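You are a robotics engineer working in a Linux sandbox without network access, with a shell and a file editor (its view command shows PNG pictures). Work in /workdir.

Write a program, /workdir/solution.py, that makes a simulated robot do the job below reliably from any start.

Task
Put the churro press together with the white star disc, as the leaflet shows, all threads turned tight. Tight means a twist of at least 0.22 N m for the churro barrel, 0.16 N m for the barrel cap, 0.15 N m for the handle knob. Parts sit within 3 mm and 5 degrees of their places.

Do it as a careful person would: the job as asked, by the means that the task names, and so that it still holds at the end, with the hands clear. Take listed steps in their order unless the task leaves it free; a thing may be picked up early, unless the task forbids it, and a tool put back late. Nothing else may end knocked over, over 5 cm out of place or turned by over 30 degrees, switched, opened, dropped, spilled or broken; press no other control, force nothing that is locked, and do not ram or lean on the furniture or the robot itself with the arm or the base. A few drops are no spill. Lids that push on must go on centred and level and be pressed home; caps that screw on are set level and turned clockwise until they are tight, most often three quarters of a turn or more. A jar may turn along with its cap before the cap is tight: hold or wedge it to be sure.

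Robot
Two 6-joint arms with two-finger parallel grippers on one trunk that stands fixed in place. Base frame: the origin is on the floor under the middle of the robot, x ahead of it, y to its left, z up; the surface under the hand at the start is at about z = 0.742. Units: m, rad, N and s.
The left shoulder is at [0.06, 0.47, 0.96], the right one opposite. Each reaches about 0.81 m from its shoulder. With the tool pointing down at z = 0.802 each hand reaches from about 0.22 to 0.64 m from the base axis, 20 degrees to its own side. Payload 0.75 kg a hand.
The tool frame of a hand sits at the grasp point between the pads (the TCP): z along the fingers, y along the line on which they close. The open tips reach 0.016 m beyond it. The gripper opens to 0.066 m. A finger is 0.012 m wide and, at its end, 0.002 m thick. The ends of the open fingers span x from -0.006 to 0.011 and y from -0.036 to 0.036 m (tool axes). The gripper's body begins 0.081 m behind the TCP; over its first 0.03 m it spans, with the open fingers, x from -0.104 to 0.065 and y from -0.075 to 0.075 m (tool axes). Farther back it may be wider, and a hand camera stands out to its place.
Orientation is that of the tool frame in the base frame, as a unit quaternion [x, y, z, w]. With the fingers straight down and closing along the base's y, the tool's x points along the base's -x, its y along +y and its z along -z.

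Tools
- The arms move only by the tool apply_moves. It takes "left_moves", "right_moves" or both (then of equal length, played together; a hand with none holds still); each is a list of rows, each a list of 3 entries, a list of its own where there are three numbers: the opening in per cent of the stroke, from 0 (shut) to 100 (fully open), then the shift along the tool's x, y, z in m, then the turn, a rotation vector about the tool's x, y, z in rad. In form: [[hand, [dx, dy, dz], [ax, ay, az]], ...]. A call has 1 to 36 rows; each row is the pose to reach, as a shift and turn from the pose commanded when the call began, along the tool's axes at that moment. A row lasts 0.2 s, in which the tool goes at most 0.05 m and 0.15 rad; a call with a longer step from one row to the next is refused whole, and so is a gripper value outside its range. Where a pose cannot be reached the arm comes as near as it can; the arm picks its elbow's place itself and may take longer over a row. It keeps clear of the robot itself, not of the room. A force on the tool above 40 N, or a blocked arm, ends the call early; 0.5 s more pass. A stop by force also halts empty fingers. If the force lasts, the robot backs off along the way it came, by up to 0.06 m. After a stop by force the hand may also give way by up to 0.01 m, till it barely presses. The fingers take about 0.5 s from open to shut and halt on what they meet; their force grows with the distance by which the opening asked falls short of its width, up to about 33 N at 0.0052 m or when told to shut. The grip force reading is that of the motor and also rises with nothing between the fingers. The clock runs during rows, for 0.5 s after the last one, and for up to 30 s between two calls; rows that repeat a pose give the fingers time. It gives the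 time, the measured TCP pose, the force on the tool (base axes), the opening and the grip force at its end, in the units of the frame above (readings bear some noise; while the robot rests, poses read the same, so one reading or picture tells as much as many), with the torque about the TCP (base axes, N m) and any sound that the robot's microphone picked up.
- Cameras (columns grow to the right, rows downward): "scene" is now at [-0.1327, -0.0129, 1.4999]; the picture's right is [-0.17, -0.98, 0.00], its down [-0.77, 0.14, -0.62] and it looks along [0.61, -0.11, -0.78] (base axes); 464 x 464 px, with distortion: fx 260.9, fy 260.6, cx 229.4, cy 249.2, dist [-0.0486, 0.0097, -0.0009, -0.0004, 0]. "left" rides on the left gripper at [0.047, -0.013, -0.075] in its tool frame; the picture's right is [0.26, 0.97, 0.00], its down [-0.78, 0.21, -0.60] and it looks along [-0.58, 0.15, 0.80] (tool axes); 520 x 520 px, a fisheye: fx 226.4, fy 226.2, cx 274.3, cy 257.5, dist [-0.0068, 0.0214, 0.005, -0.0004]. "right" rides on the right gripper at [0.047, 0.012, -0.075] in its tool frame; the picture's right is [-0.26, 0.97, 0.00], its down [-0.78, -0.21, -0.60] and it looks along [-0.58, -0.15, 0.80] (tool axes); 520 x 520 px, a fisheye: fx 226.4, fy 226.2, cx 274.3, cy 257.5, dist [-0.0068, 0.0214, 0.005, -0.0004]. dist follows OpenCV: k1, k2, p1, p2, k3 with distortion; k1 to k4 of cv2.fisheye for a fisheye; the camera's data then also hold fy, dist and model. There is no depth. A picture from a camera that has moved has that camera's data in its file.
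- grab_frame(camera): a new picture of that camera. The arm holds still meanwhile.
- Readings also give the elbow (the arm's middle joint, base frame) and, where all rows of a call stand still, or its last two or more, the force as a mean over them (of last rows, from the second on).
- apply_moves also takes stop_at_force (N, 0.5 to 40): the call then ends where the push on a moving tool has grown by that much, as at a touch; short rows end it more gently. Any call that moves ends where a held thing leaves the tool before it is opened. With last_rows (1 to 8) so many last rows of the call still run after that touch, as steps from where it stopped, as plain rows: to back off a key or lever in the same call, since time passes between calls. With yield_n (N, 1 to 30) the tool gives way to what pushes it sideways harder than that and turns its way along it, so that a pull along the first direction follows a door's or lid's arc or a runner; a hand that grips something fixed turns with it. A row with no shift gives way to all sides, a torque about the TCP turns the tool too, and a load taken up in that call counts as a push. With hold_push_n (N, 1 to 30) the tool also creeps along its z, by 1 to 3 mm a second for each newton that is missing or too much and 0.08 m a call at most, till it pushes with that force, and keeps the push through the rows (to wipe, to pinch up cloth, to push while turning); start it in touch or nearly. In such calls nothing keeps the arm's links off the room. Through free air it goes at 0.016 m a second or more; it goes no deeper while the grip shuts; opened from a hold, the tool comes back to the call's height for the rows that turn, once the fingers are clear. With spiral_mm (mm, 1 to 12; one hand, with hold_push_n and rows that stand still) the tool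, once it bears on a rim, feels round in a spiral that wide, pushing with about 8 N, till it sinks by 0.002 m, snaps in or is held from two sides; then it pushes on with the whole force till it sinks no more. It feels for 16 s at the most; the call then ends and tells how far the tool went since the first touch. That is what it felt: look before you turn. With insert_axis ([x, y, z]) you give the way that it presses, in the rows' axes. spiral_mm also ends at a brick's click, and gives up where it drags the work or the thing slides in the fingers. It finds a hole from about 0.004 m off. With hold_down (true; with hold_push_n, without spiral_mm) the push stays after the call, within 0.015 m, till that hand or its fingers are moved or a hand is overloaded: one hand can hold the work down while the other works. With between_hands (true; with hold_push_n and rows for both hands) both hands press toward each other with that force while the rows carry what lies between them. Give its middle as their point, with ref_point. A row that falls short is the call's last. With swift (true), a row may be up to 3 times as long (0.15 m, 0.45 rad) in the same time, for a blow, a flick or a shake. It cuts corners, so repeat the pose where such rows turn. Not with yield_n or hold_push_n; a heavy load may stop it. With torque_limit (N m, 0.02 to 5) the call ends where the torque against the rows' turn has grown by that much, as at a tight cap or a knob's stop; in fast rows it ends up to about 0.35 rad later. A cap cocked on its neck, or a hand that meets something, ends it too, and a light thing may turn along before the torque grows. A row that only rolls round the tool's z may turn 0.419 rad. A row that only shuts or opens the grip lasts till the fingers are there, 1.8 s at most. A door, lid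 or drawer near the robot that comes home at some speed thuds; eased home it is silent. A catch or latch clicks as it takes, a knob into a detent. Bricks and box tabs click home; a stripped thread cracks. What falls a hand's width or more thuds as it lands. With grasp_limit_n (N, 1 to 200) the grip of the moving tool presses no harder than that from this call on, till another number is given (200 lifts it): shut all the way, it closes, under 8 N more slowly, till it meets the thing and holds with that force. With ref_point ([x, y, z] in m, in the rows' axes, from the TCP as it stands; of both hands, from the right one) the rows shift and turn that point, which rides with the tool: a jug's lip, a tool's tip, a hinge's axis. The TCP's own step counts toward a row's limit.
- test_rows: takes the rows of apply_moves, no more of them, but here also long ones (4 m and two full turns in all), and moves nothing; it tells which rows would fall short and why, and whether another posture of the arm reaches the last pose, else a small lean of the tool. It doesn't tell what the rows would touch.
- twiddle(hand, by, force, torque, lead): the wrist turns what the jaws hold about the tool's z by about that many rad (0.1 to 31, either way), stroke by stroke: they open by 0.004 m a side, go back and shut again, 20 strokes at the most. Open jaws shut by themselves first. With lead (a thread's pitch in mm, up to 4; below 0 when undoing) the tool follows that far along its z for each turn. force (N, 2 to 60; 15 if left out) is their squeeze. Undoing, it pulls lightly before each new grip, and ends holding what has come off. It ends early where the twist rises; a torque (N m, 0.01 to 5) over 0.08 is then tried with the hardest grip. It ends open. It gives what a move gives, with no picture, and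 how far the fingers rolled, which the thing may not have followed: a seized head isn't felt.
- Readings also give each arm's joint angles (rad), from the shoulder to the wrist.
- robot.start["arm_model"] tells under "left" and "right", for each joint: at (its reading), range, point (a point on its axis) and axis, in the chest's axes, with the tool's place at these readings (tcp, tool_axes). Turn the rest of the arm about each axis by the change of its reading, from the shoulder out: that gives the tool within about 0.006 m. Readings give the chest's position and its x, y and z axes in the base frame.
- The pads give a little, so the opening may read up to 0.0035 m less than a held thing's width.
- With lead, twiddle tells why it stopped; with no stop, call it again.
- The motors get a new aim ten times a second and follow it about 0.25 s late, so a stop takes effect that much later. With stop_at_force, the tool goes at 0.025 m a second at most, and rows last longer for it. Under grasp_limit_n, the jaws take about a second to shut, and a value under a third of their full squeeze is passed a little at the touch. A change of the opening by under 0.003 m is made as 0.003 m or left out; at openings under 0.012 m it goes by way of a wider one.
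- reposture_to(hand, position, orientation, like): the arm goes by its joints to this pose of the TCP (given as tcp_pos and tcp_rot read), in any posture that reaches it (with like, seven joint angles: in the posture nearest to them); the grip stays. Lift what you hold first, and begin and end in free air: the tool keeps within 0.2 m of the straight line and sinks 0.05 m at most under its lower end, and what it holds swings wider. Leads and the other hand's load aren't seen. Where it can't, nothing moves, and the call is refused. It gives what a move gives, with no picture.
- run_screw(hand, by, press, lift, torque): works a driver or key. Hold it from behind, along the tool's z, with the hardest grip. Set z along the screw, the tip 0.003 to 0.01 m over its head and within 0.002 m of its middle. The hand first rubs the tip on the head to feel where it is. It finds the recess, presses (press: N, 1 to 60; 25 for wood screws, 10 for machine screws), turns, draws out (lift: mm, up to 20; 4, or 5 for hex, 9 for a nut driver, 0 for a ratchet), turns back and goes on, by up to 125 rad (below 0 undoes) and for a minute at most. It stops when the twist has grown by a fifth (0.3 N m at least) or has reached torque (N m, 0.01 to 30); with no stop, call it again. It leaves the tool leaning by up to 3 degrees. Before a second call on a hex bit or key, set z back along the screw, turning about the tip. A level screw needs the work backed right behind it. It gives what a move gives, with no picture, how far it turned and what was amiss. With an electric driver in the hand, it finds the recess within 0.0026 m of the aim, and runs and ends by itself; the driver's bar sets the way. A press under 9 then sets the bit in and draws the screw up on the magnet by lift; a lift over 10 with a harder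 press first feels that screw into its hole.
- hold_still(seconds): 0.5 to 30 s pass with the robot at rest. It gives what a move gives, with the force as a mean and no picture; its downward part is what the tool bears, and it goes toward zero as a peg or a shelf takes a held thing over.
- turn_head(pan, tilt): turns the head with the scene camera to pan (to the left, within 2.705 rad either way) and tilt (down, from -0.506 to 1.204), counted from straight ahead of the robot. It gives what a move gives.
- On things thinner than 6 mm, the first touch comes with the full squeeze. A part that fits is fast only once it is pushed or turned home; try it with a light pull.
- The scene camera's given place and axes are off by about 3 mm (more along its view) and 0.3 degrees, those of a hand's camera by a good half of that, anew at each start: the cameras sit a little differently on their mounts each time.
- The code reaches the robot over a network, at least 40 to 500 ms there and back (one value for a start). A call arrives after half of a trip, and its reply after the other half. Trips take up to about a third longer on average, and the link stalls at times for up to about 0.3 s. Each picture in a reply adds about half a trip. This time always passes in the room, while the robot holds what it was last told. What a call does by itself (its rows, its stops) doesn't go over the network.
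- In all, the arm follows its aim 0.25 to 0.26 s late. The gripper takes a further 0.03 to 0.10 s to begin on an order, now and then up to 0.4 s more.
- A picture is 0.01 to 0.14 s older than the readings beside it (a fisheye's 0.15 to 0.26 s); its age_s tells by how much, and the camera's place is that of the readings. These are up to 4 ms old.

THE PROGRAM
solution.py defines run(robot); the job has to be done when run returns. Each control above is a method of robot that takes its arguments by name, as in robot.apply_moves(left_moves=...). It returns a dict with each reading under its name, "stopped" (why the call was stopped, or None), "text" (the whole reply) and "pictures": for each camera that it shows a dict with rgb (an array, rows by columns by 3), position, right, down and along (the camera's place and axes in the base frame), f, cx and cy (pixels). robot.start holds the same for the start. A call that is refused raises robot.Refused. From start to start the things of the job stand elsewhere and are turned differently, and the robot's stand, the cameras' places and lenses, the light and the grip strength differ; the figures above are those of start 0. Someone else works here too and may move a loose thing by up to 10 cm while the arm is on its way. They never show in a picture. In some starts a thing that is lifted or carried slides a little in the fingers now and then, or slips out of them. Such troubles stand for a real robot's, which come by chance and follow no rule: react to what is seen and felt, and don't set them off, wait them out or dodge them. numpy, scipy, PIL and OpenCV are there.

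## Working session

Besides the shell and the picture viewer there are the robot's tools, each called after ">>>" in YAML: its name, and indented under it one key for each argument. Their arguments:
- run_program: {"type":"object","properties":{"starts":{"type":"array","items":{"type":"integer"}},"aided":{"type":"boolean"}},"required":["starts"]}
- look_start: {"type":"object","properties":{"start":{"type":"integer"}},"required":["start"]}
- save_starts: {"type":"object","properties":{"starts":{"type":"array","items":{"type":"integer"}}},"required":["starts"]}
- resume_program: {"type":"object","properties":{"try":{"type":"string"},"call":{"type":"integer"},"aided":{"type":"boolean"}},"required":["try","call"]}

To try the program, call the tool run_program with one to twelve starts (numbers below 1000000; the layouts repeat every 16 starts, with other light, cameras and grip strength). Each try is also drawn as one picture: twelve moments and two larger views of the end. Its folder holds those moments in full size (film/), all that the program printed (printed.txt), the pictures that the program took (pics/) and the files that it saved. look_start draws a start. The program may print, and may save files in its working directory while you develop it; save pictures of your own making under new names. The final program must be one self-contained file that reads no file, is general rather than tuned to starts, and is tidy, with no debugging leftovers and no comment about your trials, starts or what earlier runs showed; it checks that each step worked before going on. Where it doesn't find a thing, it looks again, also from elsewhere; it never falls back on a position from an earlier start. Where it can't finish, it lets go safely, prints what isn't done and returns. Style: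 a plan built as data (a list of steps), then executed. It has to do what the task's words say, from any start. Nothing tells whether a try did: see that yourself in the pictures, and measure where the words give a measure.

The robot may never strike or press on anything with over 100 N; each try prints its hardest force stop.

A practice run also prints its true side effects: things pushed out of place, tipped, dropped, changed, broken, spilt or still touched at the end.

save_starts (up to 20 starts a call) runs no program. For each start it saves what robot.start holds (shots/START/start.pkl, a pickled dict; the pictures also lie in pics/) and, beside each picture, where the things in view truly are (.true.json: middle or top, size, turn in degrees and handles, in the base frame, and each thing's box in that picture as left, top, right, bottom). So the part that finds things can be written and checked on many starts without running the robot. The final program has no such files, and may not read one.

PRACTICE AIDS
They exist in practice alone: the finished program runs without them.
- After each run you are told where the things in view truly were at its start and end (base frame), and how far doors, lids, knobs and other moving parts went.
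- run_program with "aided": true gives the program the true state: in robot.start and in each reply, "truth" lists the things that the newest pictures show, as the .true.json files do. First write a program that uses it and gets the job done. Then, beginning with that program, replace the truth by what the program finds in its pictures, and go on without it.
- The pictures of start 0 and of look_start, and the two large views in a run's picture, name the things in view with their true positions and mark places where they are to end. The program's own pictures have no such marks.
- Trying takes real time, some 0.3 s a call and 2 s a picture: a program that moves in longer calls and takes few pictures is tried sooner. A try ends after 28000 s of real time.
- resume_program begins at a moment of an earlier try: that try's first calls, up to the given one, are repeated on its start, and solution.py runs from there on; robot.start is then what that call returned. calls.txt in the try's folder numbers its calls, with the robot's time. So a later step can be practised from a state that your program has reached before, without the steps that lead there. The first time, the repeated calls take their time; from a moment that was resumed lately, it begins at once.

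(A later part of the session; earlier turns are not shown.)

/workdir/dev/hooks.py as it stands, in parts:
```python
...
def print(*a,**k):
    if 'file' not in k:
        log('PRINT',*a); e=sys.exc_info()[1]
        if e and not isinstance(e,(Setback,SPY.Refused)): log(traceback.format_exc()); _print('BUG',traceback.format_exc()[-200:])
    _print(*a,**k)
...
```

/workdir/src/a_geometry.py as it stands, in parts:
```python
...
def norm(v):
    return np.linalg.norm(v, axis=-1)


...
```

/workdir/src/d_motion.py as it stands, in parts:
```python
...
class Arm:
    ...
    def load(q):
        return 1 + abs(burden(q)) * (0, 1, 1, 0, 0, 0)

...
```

```bash
cd /workdir && ls runs/054_start111/pics | head -12; cat runs/054_start1*/calls.txt | awk '{$1="";$2="";$3="";print}' | sort | uniq -c; for r in runs/054_start1*; do echo $r; cat $r/printed.txt; done; sed -n 1952,2316p solution.py
```

```text
000_left.json
000_left.png
000_right.json
000_right.png
000_scene.json
000_scene.png
012_scene.json
012_scene.png
016_left.json
016_left.png
020_left.json
020_left.png
   5932    apply_moves
   1607    grab_frame
    756    reposture_to
     17    turn_head
runs/054_start106
The churro press is put together and its threads are tight.
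runs/054_start107
The churro press is put together and its threads are tight.
runs/054_start108
The churro press is put together and its threads are tight.
runs/054_start109
The churro press is put together and its threads are tight.
runs/054_start110
The churro press is put together and its threads are tight.
runs/054_start111
site foot: the cap is not where it should be
put_on barrel: the left arm fell short: stopped in row 9 (left hand): the held thing left the tool; the commanded pose is now the measured one
The churro press is put together and its threads are tight.
runs/054_start112
The churro press is put together and its threads are tight.
runs/054_start113
The churro press is put together and its threads are tight.
runs/054_start114
The churro press is put together and its threads are tight.
runs/054_start115
put_on handle: the right arm fell short: stopped in row 5 (right hand): the held thing left the tool; the commanded pose is now the measured one
The churro press is put together and its threads are tight.
runs/054_start116
site foot: the barrel is not where it should be
The churro press is put together and its threads are tight.
runs/054_start117
site foot: the foot is not where it should be
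The churro press is put together and its threads are tight.
    # ---- putting parts on

    def well_held(self, name):
        """Whether a part is held so that it can be fitted. Only the flat ones may be brought by the left hand."""
        side = self.world.root(name)
        if name in FLAT:
            return side in SIDES
        return side == "right" and (name == "plunger" or lean(DOWN @ self.world.relative(name, side)) < 12 * DEG)

    def bring(self, name):
        """Fetches a part and holds it over its place."""
        world, seat = self.world, SEATS[name]
        top = self.above(*seat.gates[0], world.pose(seat.base))
        low = top if seat.base == "foot" else self.above(seat.base, seat.rest, top)
        lift = (top - low)[2, 3] + 12 * MM + 2 * KINDS[name].bite
        among = [Hold("right", 0, KINDS[name].grips[0])]
        if seat.tilts:
            among = [hold for hold in holds(name)
                     if seat.tilts[0] < hold.tilt < seat.tilts[1] and (name in FLAT or hold.side == "right")]
        if not self.well_held(name):
            self.release()
            self.empty_hands()
            self.glance()
            self.unblock(name)
            self.fetch(name, options(world, name, low, among, lift, self.press()))
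        return self.hover(name, low, lift, self.press())

    def line_up(self, name, like, base, height):
        """Centres a held part at some height on the axis of another."""
        world, arm = self.world, self.holder(name)
        arm.glide(self.tool_for(name, self.above(base, height + 2 * MM, like)), 3 * MM)
        for slack in (1, 1, 1, 1, 1.5, 2, 3):
            self.watch(arm.side, name)
            if not self.well_held(name):
                raise Setback(f"the {name} has swung in the fingers")
            goal = self.above(base, height, like)
            off = gap(goal, world.pose(name)) / slack
            if norm(off[:2]) < 0.7 * MM and abs(off[2]) < 2 * MM and norm(off[3:5]) < 2 * DEG:
                return
            arm.settle(self.tool_for(name, goal), world.relative(name, arm.side)[:3, 3], 0.5 * MM, 1.5 * MM)
        raise Setback(f"the {name} does not come into line with the {base}")

    def drop_in(self, name):
        """Lays a flat part into the foot."""
        if self.on_press(name):
            return self.inspect(name)
        world, seat = self.world, SEATS[name]
        like, arm = self.bring(name), self.holder(name)
        world.let_slide("foot", 2 * MM)
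        self.watch(arm.side, name)
        self.line_up(name, like, "foot", seat.gates[0][1] + 4 * MM)
        self.let_go(name, 3 * MM)
        self.leave(name)
        arm.glide(shift(z=25 * MM) @ arm.tool)
        self.check_seated(arm.side, name)

    def level(self, name):
        """How high a part should sit on its base by now."""
        pitch = THREADS[name].pitch if name in THREADS else 0
        return SEATS[name].rest - pitch * self.wound.get(name, 0) / (2 * np.pi)

    def leave(self, name):
        """Takes a part to sit in its place."""
        base = SEATS[name].base
        self.world.put(name, base, self.above(base, self.level(name), self.world.pose(name)))
        self.world.loosen(name, (0.9 * MM, 0.9 * MM, 1.5 * MM), DEG * np.array([1.5, 1.5, 3 * (name == "handle")]))

    def check_seated(self, side, name):
        self.watch(side, name)
        pose = self.world.relative(name, SEATS[name].base)
        doubt = np.sqrt(self.world.doubt.diagonal()[self.world.at[name]])
        off = abs(np.r_[pose[:3, 3] - self.level(name) * UP, lean(pose)]) - 2 * doubt[:4]
        if (off > (2.5 * MM, 2.5 * MM, 3 * MM, 5 * DEG)).any():
            self.fitted.discard(name)
            raise Setback(f"the {name} does not sit in its place")
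        self.fitted.add(name)

    def inspect(self, name):
        """Looks from several sides at a part that has been left on the press, until it is seen to sit in its place."""
        arm = self.arms["right"]
        self.park("left")
        for roll in np.linspace(-1.2, 1.2, 4):
            arm.gape = STROKE
            arm.travel(self.astride(SEATS[name].base, self.level(name) + KINDS[name].shape.height + 30 * MM, roll))
            if name in FLAT:
                self.confirm("right", "foot")
                self.rake(roll)
            self.leave(name)
            with contextlib.suppress(Setback):
                return self.check_seated("right", name)
        raise Setback(f"the {name} does not sit in its place")

    def rake(self, roll):
        """Pushes whatever has caught on the rim of the foot inwards from two sides, and then down."""
        arm = self.arms["right"]
        for gape, height in MM * np.array([(66, 1.8), (46, 18), (38, -8), (38, 20)]):
            tool = self.world.tool("right", self.astride("foot", KINDS["foot"].shape.height + height, roll))
            arm.grip(gape, 8)
            arm.glide(tool, 4 * MM, free=height > 0)
            if gape > KINDS["foot"].width:
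                arm.settle(tool, within=MM, height=MM)

    def push(self, name, like, base, height):
        """Lowers a held part to some height on the axis of another, coaxing it wherever it catches."""
        before = 110 * MM
        while self.sink(name, self.above(base, height, like)) > 3 * MM:
            self.world.unsettle(name, 2 * MM)
            self.watch(self.world.root(name), name)
            short = self.world.relative(name, base)[2, 3] - height
            if short < 5 * MM:
                return
            if short > before - 2 * MM:
                raise Setback(f"the {name} stopped {short / MM:.0f} mm short")
            before = short
            self.coax(name)

    def coax(self, name):
        """Presses on a held part that has caught: turning it to and fro if it is held from above, else harder."""
        arm = self.holder(name)
        angles = () if SEATS[name].tilts else (0.15, -0.15, 0.8, -0.8, 0) if KINDS[name].symmetry else (-0.3, 0)
        arm.play([arm.pressing(arm.q, 12 if angles else 24)] * 3)
        start, level = arm.aim[5], arm.tool[2, 3]
        for angle in angles:
            if arm.tool[2, 3] > level - 3 * MM or not angle:
                arm.play([np.r_[arm.aim[:5], roll] for roll in np.linspace(arm.aim[5], start + angle, 12)])

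    def put_on(self, name):
        """Pushes a part onto its seat, and starts its thread if it has one."""
        if name in self.fitted:
            return
        if self.on_press(name):
            return self.inspect(name)
        world, seat, thread = self.world, SEATS[name], THREADS.get(name)
        like, arm = self.bring(name), self.holder(name)
        if seat.braced:
            self.steady(seat.braced)
            if seat.tilts:
                like = self.bring(name)  # now leaning away from the left hand
        if thread:
            seated = arm.nearest(self.tool_for(name, self.above(seat.base, seat.rest, like)), arm.q)
            first, last = self.free_roll(arm.q, seated)
            first = max(first, min(arm.q[5], last - FIRST_TURN))
            like = turn("z", arm.q[5] - first) @ like
            arm.roll_to(first)
        world.let_slide("foot", 2 * MM)
        self.watch(arm.side, name)
        for gate, following in zip(seat.gates, seat.gates[1:] + (None,)):
            self.line_up(name, like, gate[0], gate[1] + GAP)
            if following:
                self.push(name, like, following[0], following[1] + 24 * MM)
                world.unsettle(gate[0], 3 * MM)
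        self.push(name, like, seat.base, seat.rest)
        if thread:
            self.wound[name] = 0.0
            self.stroke(name, min(first + FIRST_TURN, last))
        arm.ease()
        if name == "plunger":  # its short piston would let it lean
            self.look(arm.side, self.press())
            arm.settle(self.tool_for(name, self.above(seat.base, seat.rest, like)), PADS, MM)
        self.let_go(name)
        self.leave(name)
        self.check_seated(arm.side, name)
        if not thread:
            self.withdraw(arm)

    def withdraw(self, arm):
        arm.glide(arm.tool @ shift(z=-RETREAT), 12 * MM)

    # ---- holding against the turn

    def steady(self, name):
        """Takes a part of the press with the left hand."""
        world, arm = self.world, self.arms["left"]
        if self.steadied == name:
            return
        ways = options(world, name, world.pose(name), COUNTER_HOLDS[name], without=self.press())
        if not ways:
            raise Setback(f"there is no room to hold the {name}")
        way = min(ways.values(), key=lambda stance: stance.cost)
        offset = shift(*-world.pose(name)[:3, 3]) @ way.tool
        arm.gape = min(KINDS[name].width + 22 * MM, STROKE)
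        arm.travel(arm.nearest(way.tool @ shift(z=-60 * MM), way.q))
        for back in (30 * MM, 0):
            if max(self.look("left", self.press(), ["foot"]).values(), default=0) < SEEN:
                raise Setback("the press is not where it should be")
            arm.glide(shift(*world.pose(name)[:3, 3]) @ offset @ shift(z=-back))
        arm.settle(shift(*world.pose(name)[:3, 3]) @ offset, within=1.2 * MM)
        arm.grip(0)
        self.steadied = name
        if not self.clasps(arm, name):
            raise Setback(f"the left fingers missed the {name}")

    def release(self):
        if self.steadied:
            arm = self.arms["left"]
            arm.ease()
            arm.grip(KINDS[self.steadied].width + 22 * MM)
            self.steadied = None
            self.withdraw(arm)
            self.world.let_slide("foot", 2 * MM)

    # ---- turning

    def free_roll(self, *stations):
        """The widest range in which the right wrist can roll at these postures."""
        arm, clearance = self.arms["right"], Clearance(self.world, "right", self.press())
        clearance.load = clearance.load[:0]
        angles = np.arange(-2.8, 2.81, 0.05)
        opening = min(arm.opening + 8 * MM, STROKE)
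        rooms = np.array([min(clearance.room(np.r_[q[:5], angle], opening) for q in stations) for angle in angles])
        runs, _ = ndimage.label(rooms > min(12 * MM, rooms.max() - 11 * MM))
        free = angles[runs == 1 + np.bincount(runs)[1:].argmax()]
        return free[0], free[-1]

    def astride(self, name, height, roll):
        """The right arm's posture with its fingertips around a part of the press."""
        q = self.arms["right"].nearest(self.above(name, height + FINGERTIP[0, 2]) @ DOWN, PARKED)
        return np.r_[q[:5], roll]

    def unwound(self, name):
        """How far a thread is still to be turned."""
        return 2 * np.pi * THREADS[name].turns - self.wound[name]

    def stroke(self, name, last):
        """Turns the part in the right hand until the wrist is at that angle, feeling its twist towards the end.

        Gives 1 if it is tight (or run down, if the left hand does not hold against it), a third if the fingers
        have slipped on it well beyond the twist that is asked for, and else 0."""
        arm, thread = self.arms["right"], THREADS[name]
        arm.play([arm.pressing(arm.q, 5 if self.steadied else 15)] * 2)
        twists, width = [0], arm.opening
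        while arm.aim[5] < last - 0.02 and arm.opening > width - 1.5 * MM:
            drawing = arm.twist() > 0.14 or (self.steadied and -0.4 < self.unwound(name) < 0)
            before, step = arm.q[5], 0.035 if drawing else np.clip(self.unwound(name) - 0.7, 0.14, 1.5)
            arm.roll_to(min(arm.aim[5] + step, last))
            self.wound[name] += arm.q[5] - before
            twists.append(arm.twist())
            if min(twists[-2:]) > thread.tight + SPARE_TORQUE * bool(self.steadied):
                return 1
            if self.unwound(name) < -0.1 and not self.steadied:
                return 1
        return (self.unwound(name) < 0 and max(twists) > thread.tight + SPARE_TORQUE / 2) / 3

    def screw(self, name):
        """Turns a part of the press, stroke by stroke, as far as it goes."""
        world, arm, thread = self.world, self.arms["right"], THREADS[name]
        gape = KINDS[name].width + 10 * MM
        arm.grip(gape)
        first, last = self.free_roll(self.astride(name, thread.grip, 0))
        if norm((arm.tool - world.tool("right", self.astride(name, thread.grip, 0)))[:3, 3]) > 30 * MM:
            arm.travel(self.astride(name, thread.grip + 75 * MM, (first + last) / 2))
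            self.watch("right", name)
        limit, home = min(self.unwound(name), 0) - 2 * np.pi, 0
        while self.unwound(name) > limit:
            arm.glide(world.tool("right", self.astride(name, thread.grip, arm.q[5])))
            arm.roll_to(first)
            arm.settle(world.tool("right", self.astride(name, thread.grip, first)), within=MM, height=2 * MM)
            arm.grip(0)
            if not self.clasps(arm, name):
                raise Setback(f"the fingers missed the {name}")
            home += self.stroke(name, last)
            arm.ease()
            arm.grip(gape)
            world.placed[name][2, 3] -= thread.pitch * (arm.q[5] - first) / (2 * np.pi)
            world.loosen(name, (0, 0, 0.3 * MM * (arm.q[5] - first)), (0, 0, 0))
            world.let_slide("foot", 2 * MM)
            self.watch("right", name)
            if home > 0.99:
                return self.withdraw(arm)
            if self.steadied and not self.clasps(self.arms["left"], self.steadied):
                raise Setback(f"the left fingers have lost the {self.steadied}")
        self.tug(name)
        raise Setback(f"the {name} does not draw tight")

    def tug(self, name):
        """Pulls lightly on a part. If its thread has not caught, it comes off and stays in the right hand."""
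        world, arm = self.world, self.arms["right"]
        arm.grip(0)
        held, before = world.relative(name, "right"), (arm.tool - world.pose("left"))[2, 3]
        arm.play([arm.pressing(arm.q, -12)] * 4)
        if (arm.tool - world.pose("left"))[2, 3] > before + 7 * MM and self.clasps(arm, name):
            world.put(name, "right", arm.tool @ held)
            world.unsettle(name, 2 * MM)
            del self.wound[name]

    def tighten(self, name):
        self.steady(THREADS[name].counter)
        self.screw(name)
        self.release()
        self.wound[name] = 2 * np.pi * THREADS[name].turns
        self.check_seated("right", name)

    def square_up(self, name):
        """Turns the plunger's square so that the handle will point at the left hand."""
        world, arm = self.world, self.arms["right"]
        grasp = COUNTER_HOLDS["handle"][0].grasp(KINDS["handle"])
        ways = stances(Clearance(world, "left", self.press(), alone=True), "handle", self.above(name, SQUARE[0]), grasp,
                       every=10 * DEG)
        if not ways:
            raise Setback("there is no room to hold the handle")
        wanted = heading(ways[0].tool @ inverse(grasp))
        arm.travel(self.astride(name, SQUARE[0] + 45 * MM, 0))
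        arm.grip(24 * MM)
        world.unsettle(name, 2 * MM)
        self.watch("right", "cap")
        for k in range(4):
            arm.glide(world.tool("right", self.astride(name, SQUARE[0] + (5 + k) * MM, 0.7 * k)) @ shift(-2 * MM))
            arm.grip(0)
            flat = 0 < 2 * SQUARE_HALF - arm.opening < 3 * MM
            if flat:
                arm.roll_to(arm.q[5] + wrap(heading(arm.tool) - wanted, np.pi / 2))
                arm.ease()
            arm.grip(22 * MM)
            if flat:
                found = wanted + wrap(heading(arm.tool) - wanted, np.pi / 2)
                world.placed[name] = world.placed[name] @ turn("z", found - heading(world.pose(name)))
                return self.withdraw(arm)
        raise Setback("the fingers do not find the flats of the plunger's square")

    # ---- after a setback

    def disengage(self):
        """Brings both hands into free air, with what they still hold."""
        world = self.world
        self.steadied = None
        for side in SIDES[::-1]:
            arm = self.arms[side]
            arm.ease()
            for name in world.borne(side)[:1]:
                arm.play([arm.aim] * 4)
                if name in self.wound:
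                    self.leave(name)
                elif not self.clasps(arm, name):
                    world.lose(name)
                    world.fallen.add(name)
            if world.borne(side):
                name = world.borne(side)[0]
                top = max(carry(world.pose(part), KINDS[part].shape.points)[:, 2].max() for part in self.press())
                threaded = name != "foot" and norm((world.pose(name) - world.pose("foot"))[:2, 3]) < 30 * MM
                arm.glide(shift(z=25 * MM + threaded * max(top + 15 * MM - world.pose(name)[2, 3], 0)) @ arm.tool)
            else:
                if not arm.gape:
                    arm.grip(arm.opening + 16 * MM)
                if Clearance(world, side).room(arm.q, arm.opening) < 25 * MM:
                    self.withdraw(arm)

    def recover(self, afresh):
        """Finds out anew where everything is. To begin afresh, the hands also put down what they hold."""
        self.disengage()
        self.survey()
        self.wound = {name: angle for name, angle in self.wound.items() if self.on_press(name)}
        self.fitted = {*filter(self.on_press, self.fitted), *self.wound}
        if norm(self.world.pose("foot")[:2, 3] - self.place) > 15 * MM:
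            self.fitted.discard("foot")
        if afresh:
            self.empty_hands()

    def stand_back(self):
        for deed in (self.disengage, self.empty_hands, lambda: self.park("right"), lambda: self.park("left")):
            try:
                deed()
            except Exception as trouble:
                print(f"standing back: {trouble}")
```

```bash
cd /workdir && cat runs/054_start111/pics/016_left.json; cat > dev/inner.py <<'E'
import glob,json,cv2,numpy as np,sys
ends={106:(.337,-.062,.75),107:(.308,-.044,.761),108:(.308,-.061,.754),109:(.354,-.06,.754),110:(.344,-.078,.748),111:(.339,-.079,.76),112:(.309,-.073,.752),113:(.335,-.076,.751),114:(.334,-.075,.768),115:(.296,-.088,.754),116:(.329,-.041,.755),117:(.323,-.08,.755)}
rows=[]
for s,p in ends.items():
    tiles=[]
    for f in sorted(glob.glob(f'runs/054_start{s}/pics/*_[lr]*.json')):
        j=json.load(open(f)); 
        if 'position' not in j: continue
        d=np.array(p)+[0,0,.005]-j['position']; R=np.array([j['right'],j['down'],j['along']]); c=R@d
        if np.linalg.norm(d)>0.17 or c[2]<0.05 or -d[2]<0.075: continue
        th=np.arctan2(np.hypot(*c[:2]),c[2]); uv=np.array([j['cx'],j['cy']])+j['f']*th*c[:2]/np.hypot(*c[:2])
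        im=cv2.imread(f[:-5]+'.png'); w=int(j['f']*0.075/np.linalg.norm(d))
        t=cv2.resize(cv2.getRectSubPix(im,(w,w),tuple(map(float,uv))),(125,125))
        cv2.putText(t,f"{s}:{f.split('/')[-1][:5]}",(2,10),0,.38,(0,255,255),1); tiles.append(t)
    tiles=tiles[-12:]; tiles+= [np.zeros((125,125,3),np.uint8)]*(12-len(tiles))
    rows.append(np.hstack(tiles))
cv2.imwrite('dev/inner.png',np.vstack(rows))
E
python dev/inner.py
```

```text
{"position": [0.2802, 0.1998, 1.0643], "right": [0.5984, 0.7994, -0.052], "down": [0.5664, -0.3763, 0.7332], "along": [0.5666, -0.4682, -0.678], "f": 226.4, "cx": 274.3, "cy": 257.5, "fy": 226.2, "dist": [-0.0068, 0.0214, 0.005, -0.0004], "model": "fisheye", "age_s": 0.191}
```

View /workdir/dev/inner.png

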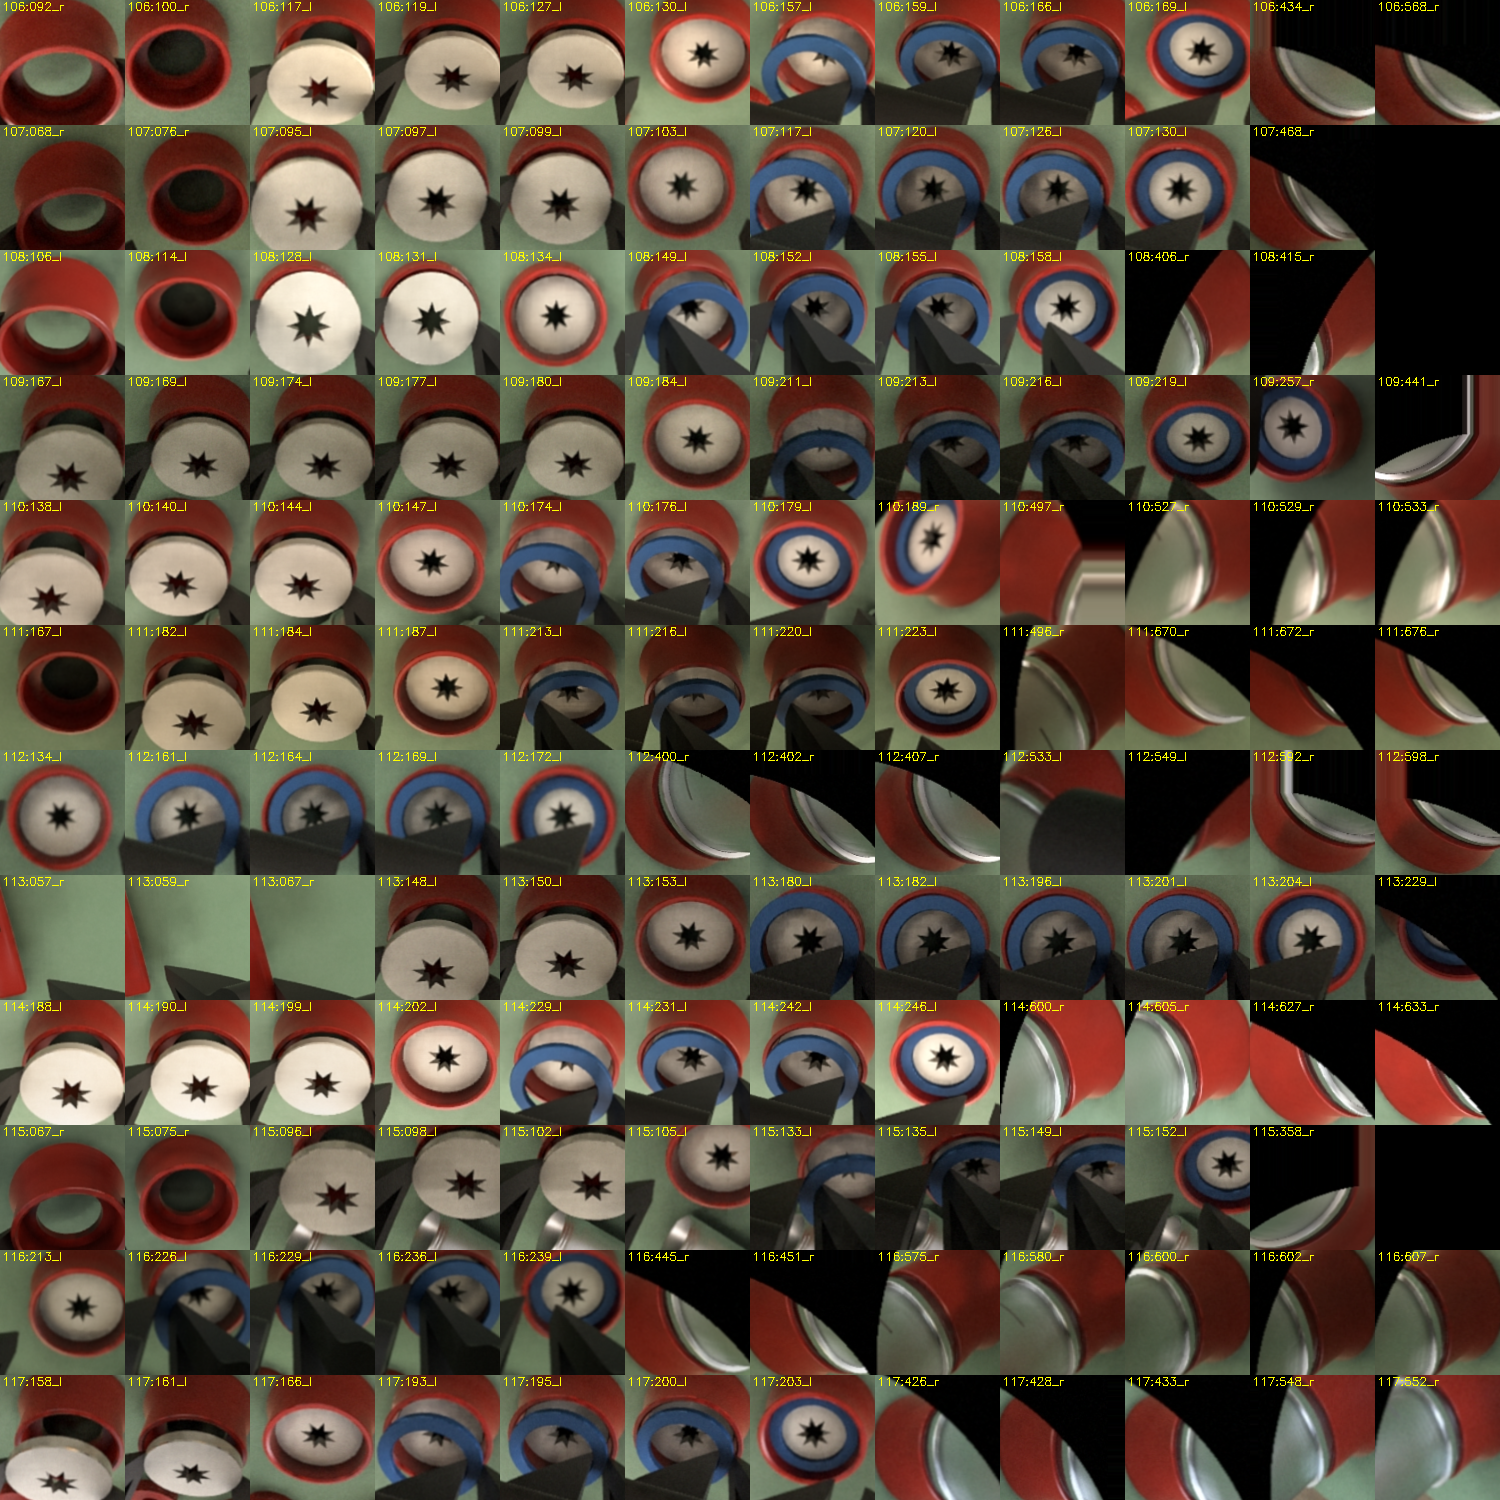

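```bash
cd /workdir && cat > dev/moved.py <<'E'
import glob,cv2,numpy as np
rows=[]
for s in (111,116,117):
    fs=sorted(glob.glob(f'runs/054_start{s}/pics/*_scene.png'))[1:5]; print(s,[f.split('/')[-1] for f in fs])
    t=[]
    for f in fs:
        im=cv2.resize(cv2.imread(f)[190:330,100:380],None,fx=1.6,fy=1.6,interpolation=cv2.INTER_CUBIC)
        cv2.putText(im,f"{s}:{f.split('/')[-1][:3]}",(2,14),0,.5,(0,255,255),1); t.append(im)
    rows.append(np.hstack(t))
cv2.imwrite('dev/moved.png',np.vstack(rows))
E
python dev/moved.py; cmp solution.py runs/054_start117/solution.py && echo same; sed -n 1,30p solution.py; grep -n -i "trial\|debug\|todo\|earlier run\|practice\|start [0-9]" solution.py; grep -n "print(" solution.py; awk 'length>120' solution.py | wc -l
```

```text
111 ['012_scene.png', '063_scene.png', '168_scene.png', '188_scene.png']
116 ['012_scene.png', '064_scene.png', '195_scene.png', '214_scene.png']
117 ['012_scene.png', '086_scene.png', '143_scene.png', '167_scene.png']
same
"""Assembles the churro press with two arms.

The parts are found by fitting their outlines to the pictures. One Kalman filter keeps their poses together
with the errors of the arms and cameras, so every picture also calibrates the robot. PLAN, at the end of the
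file, lists the steps of the leaflet; each is carried out, checked and, if need be, tried again.
"""
import collections
import contextlib
import copy
import itertools
from dataclasses import dataclass, replace

import cv2
import numpy as np
from scipy import ndimage
from scipy.sparse.csgraph import dijkstra
from scipy.spatial import cKDTree
from scipy.spatial.distance import cdist
from scipy.spatial.transform import Rotation

MM = 0.001
DEG = np.pi / 180
UP = np.array([0.0, 0.0, 1.0])
SIDES = ("left", "right")


class Setback(Exception):
    """A step did not go as it should."""


744:        trial = copy.copy(self)
745:        trial.doubt = self.doubt.copy()
747:            trial.unsettle(name, by)
749:            fits = [trial.fit(picture, unsure, start) for start in trial.slips(unsure[0])]
751:            fits = [trial.fit(picture, names, start) for start in (None, trial.guess(picture, names))]
926:        trial, shares = copy.deepcopy(self.world), []
927:        trial.lay(name, pose, within)
929:            trial.read(picture.readings)
930:            trial.state, trial.doubt, support = trial.fit(copy.copy(picture), [name])
2314:                print(f"standing back: {trouble}")
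2351:            print(f"{action} {name}: {trouble}")
2362:        print("Not done:", ", ".join(undone))
2364:        print("The churro press is put together and its threads are tight.")
0
```

View /workdir/dev/moved.png

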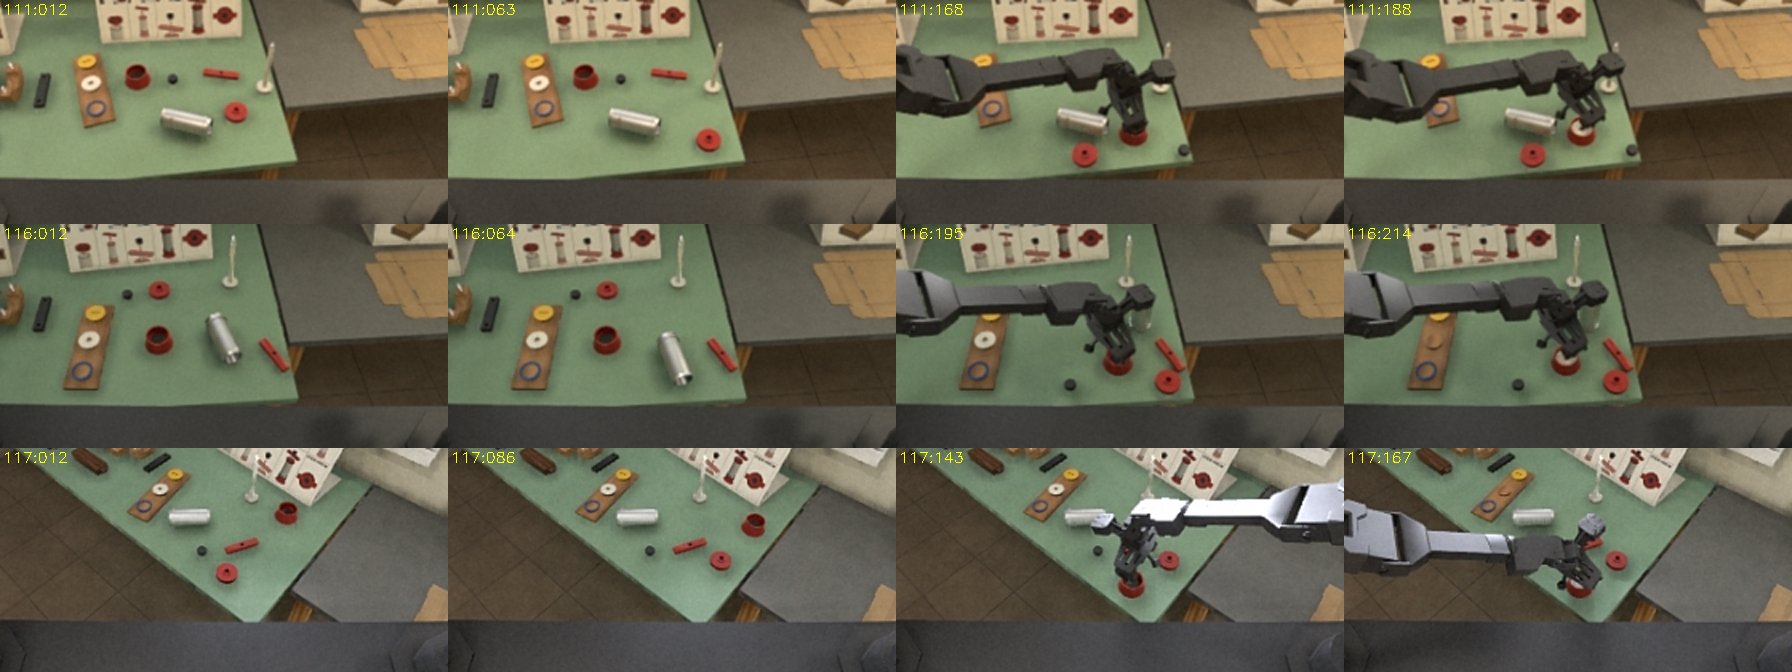

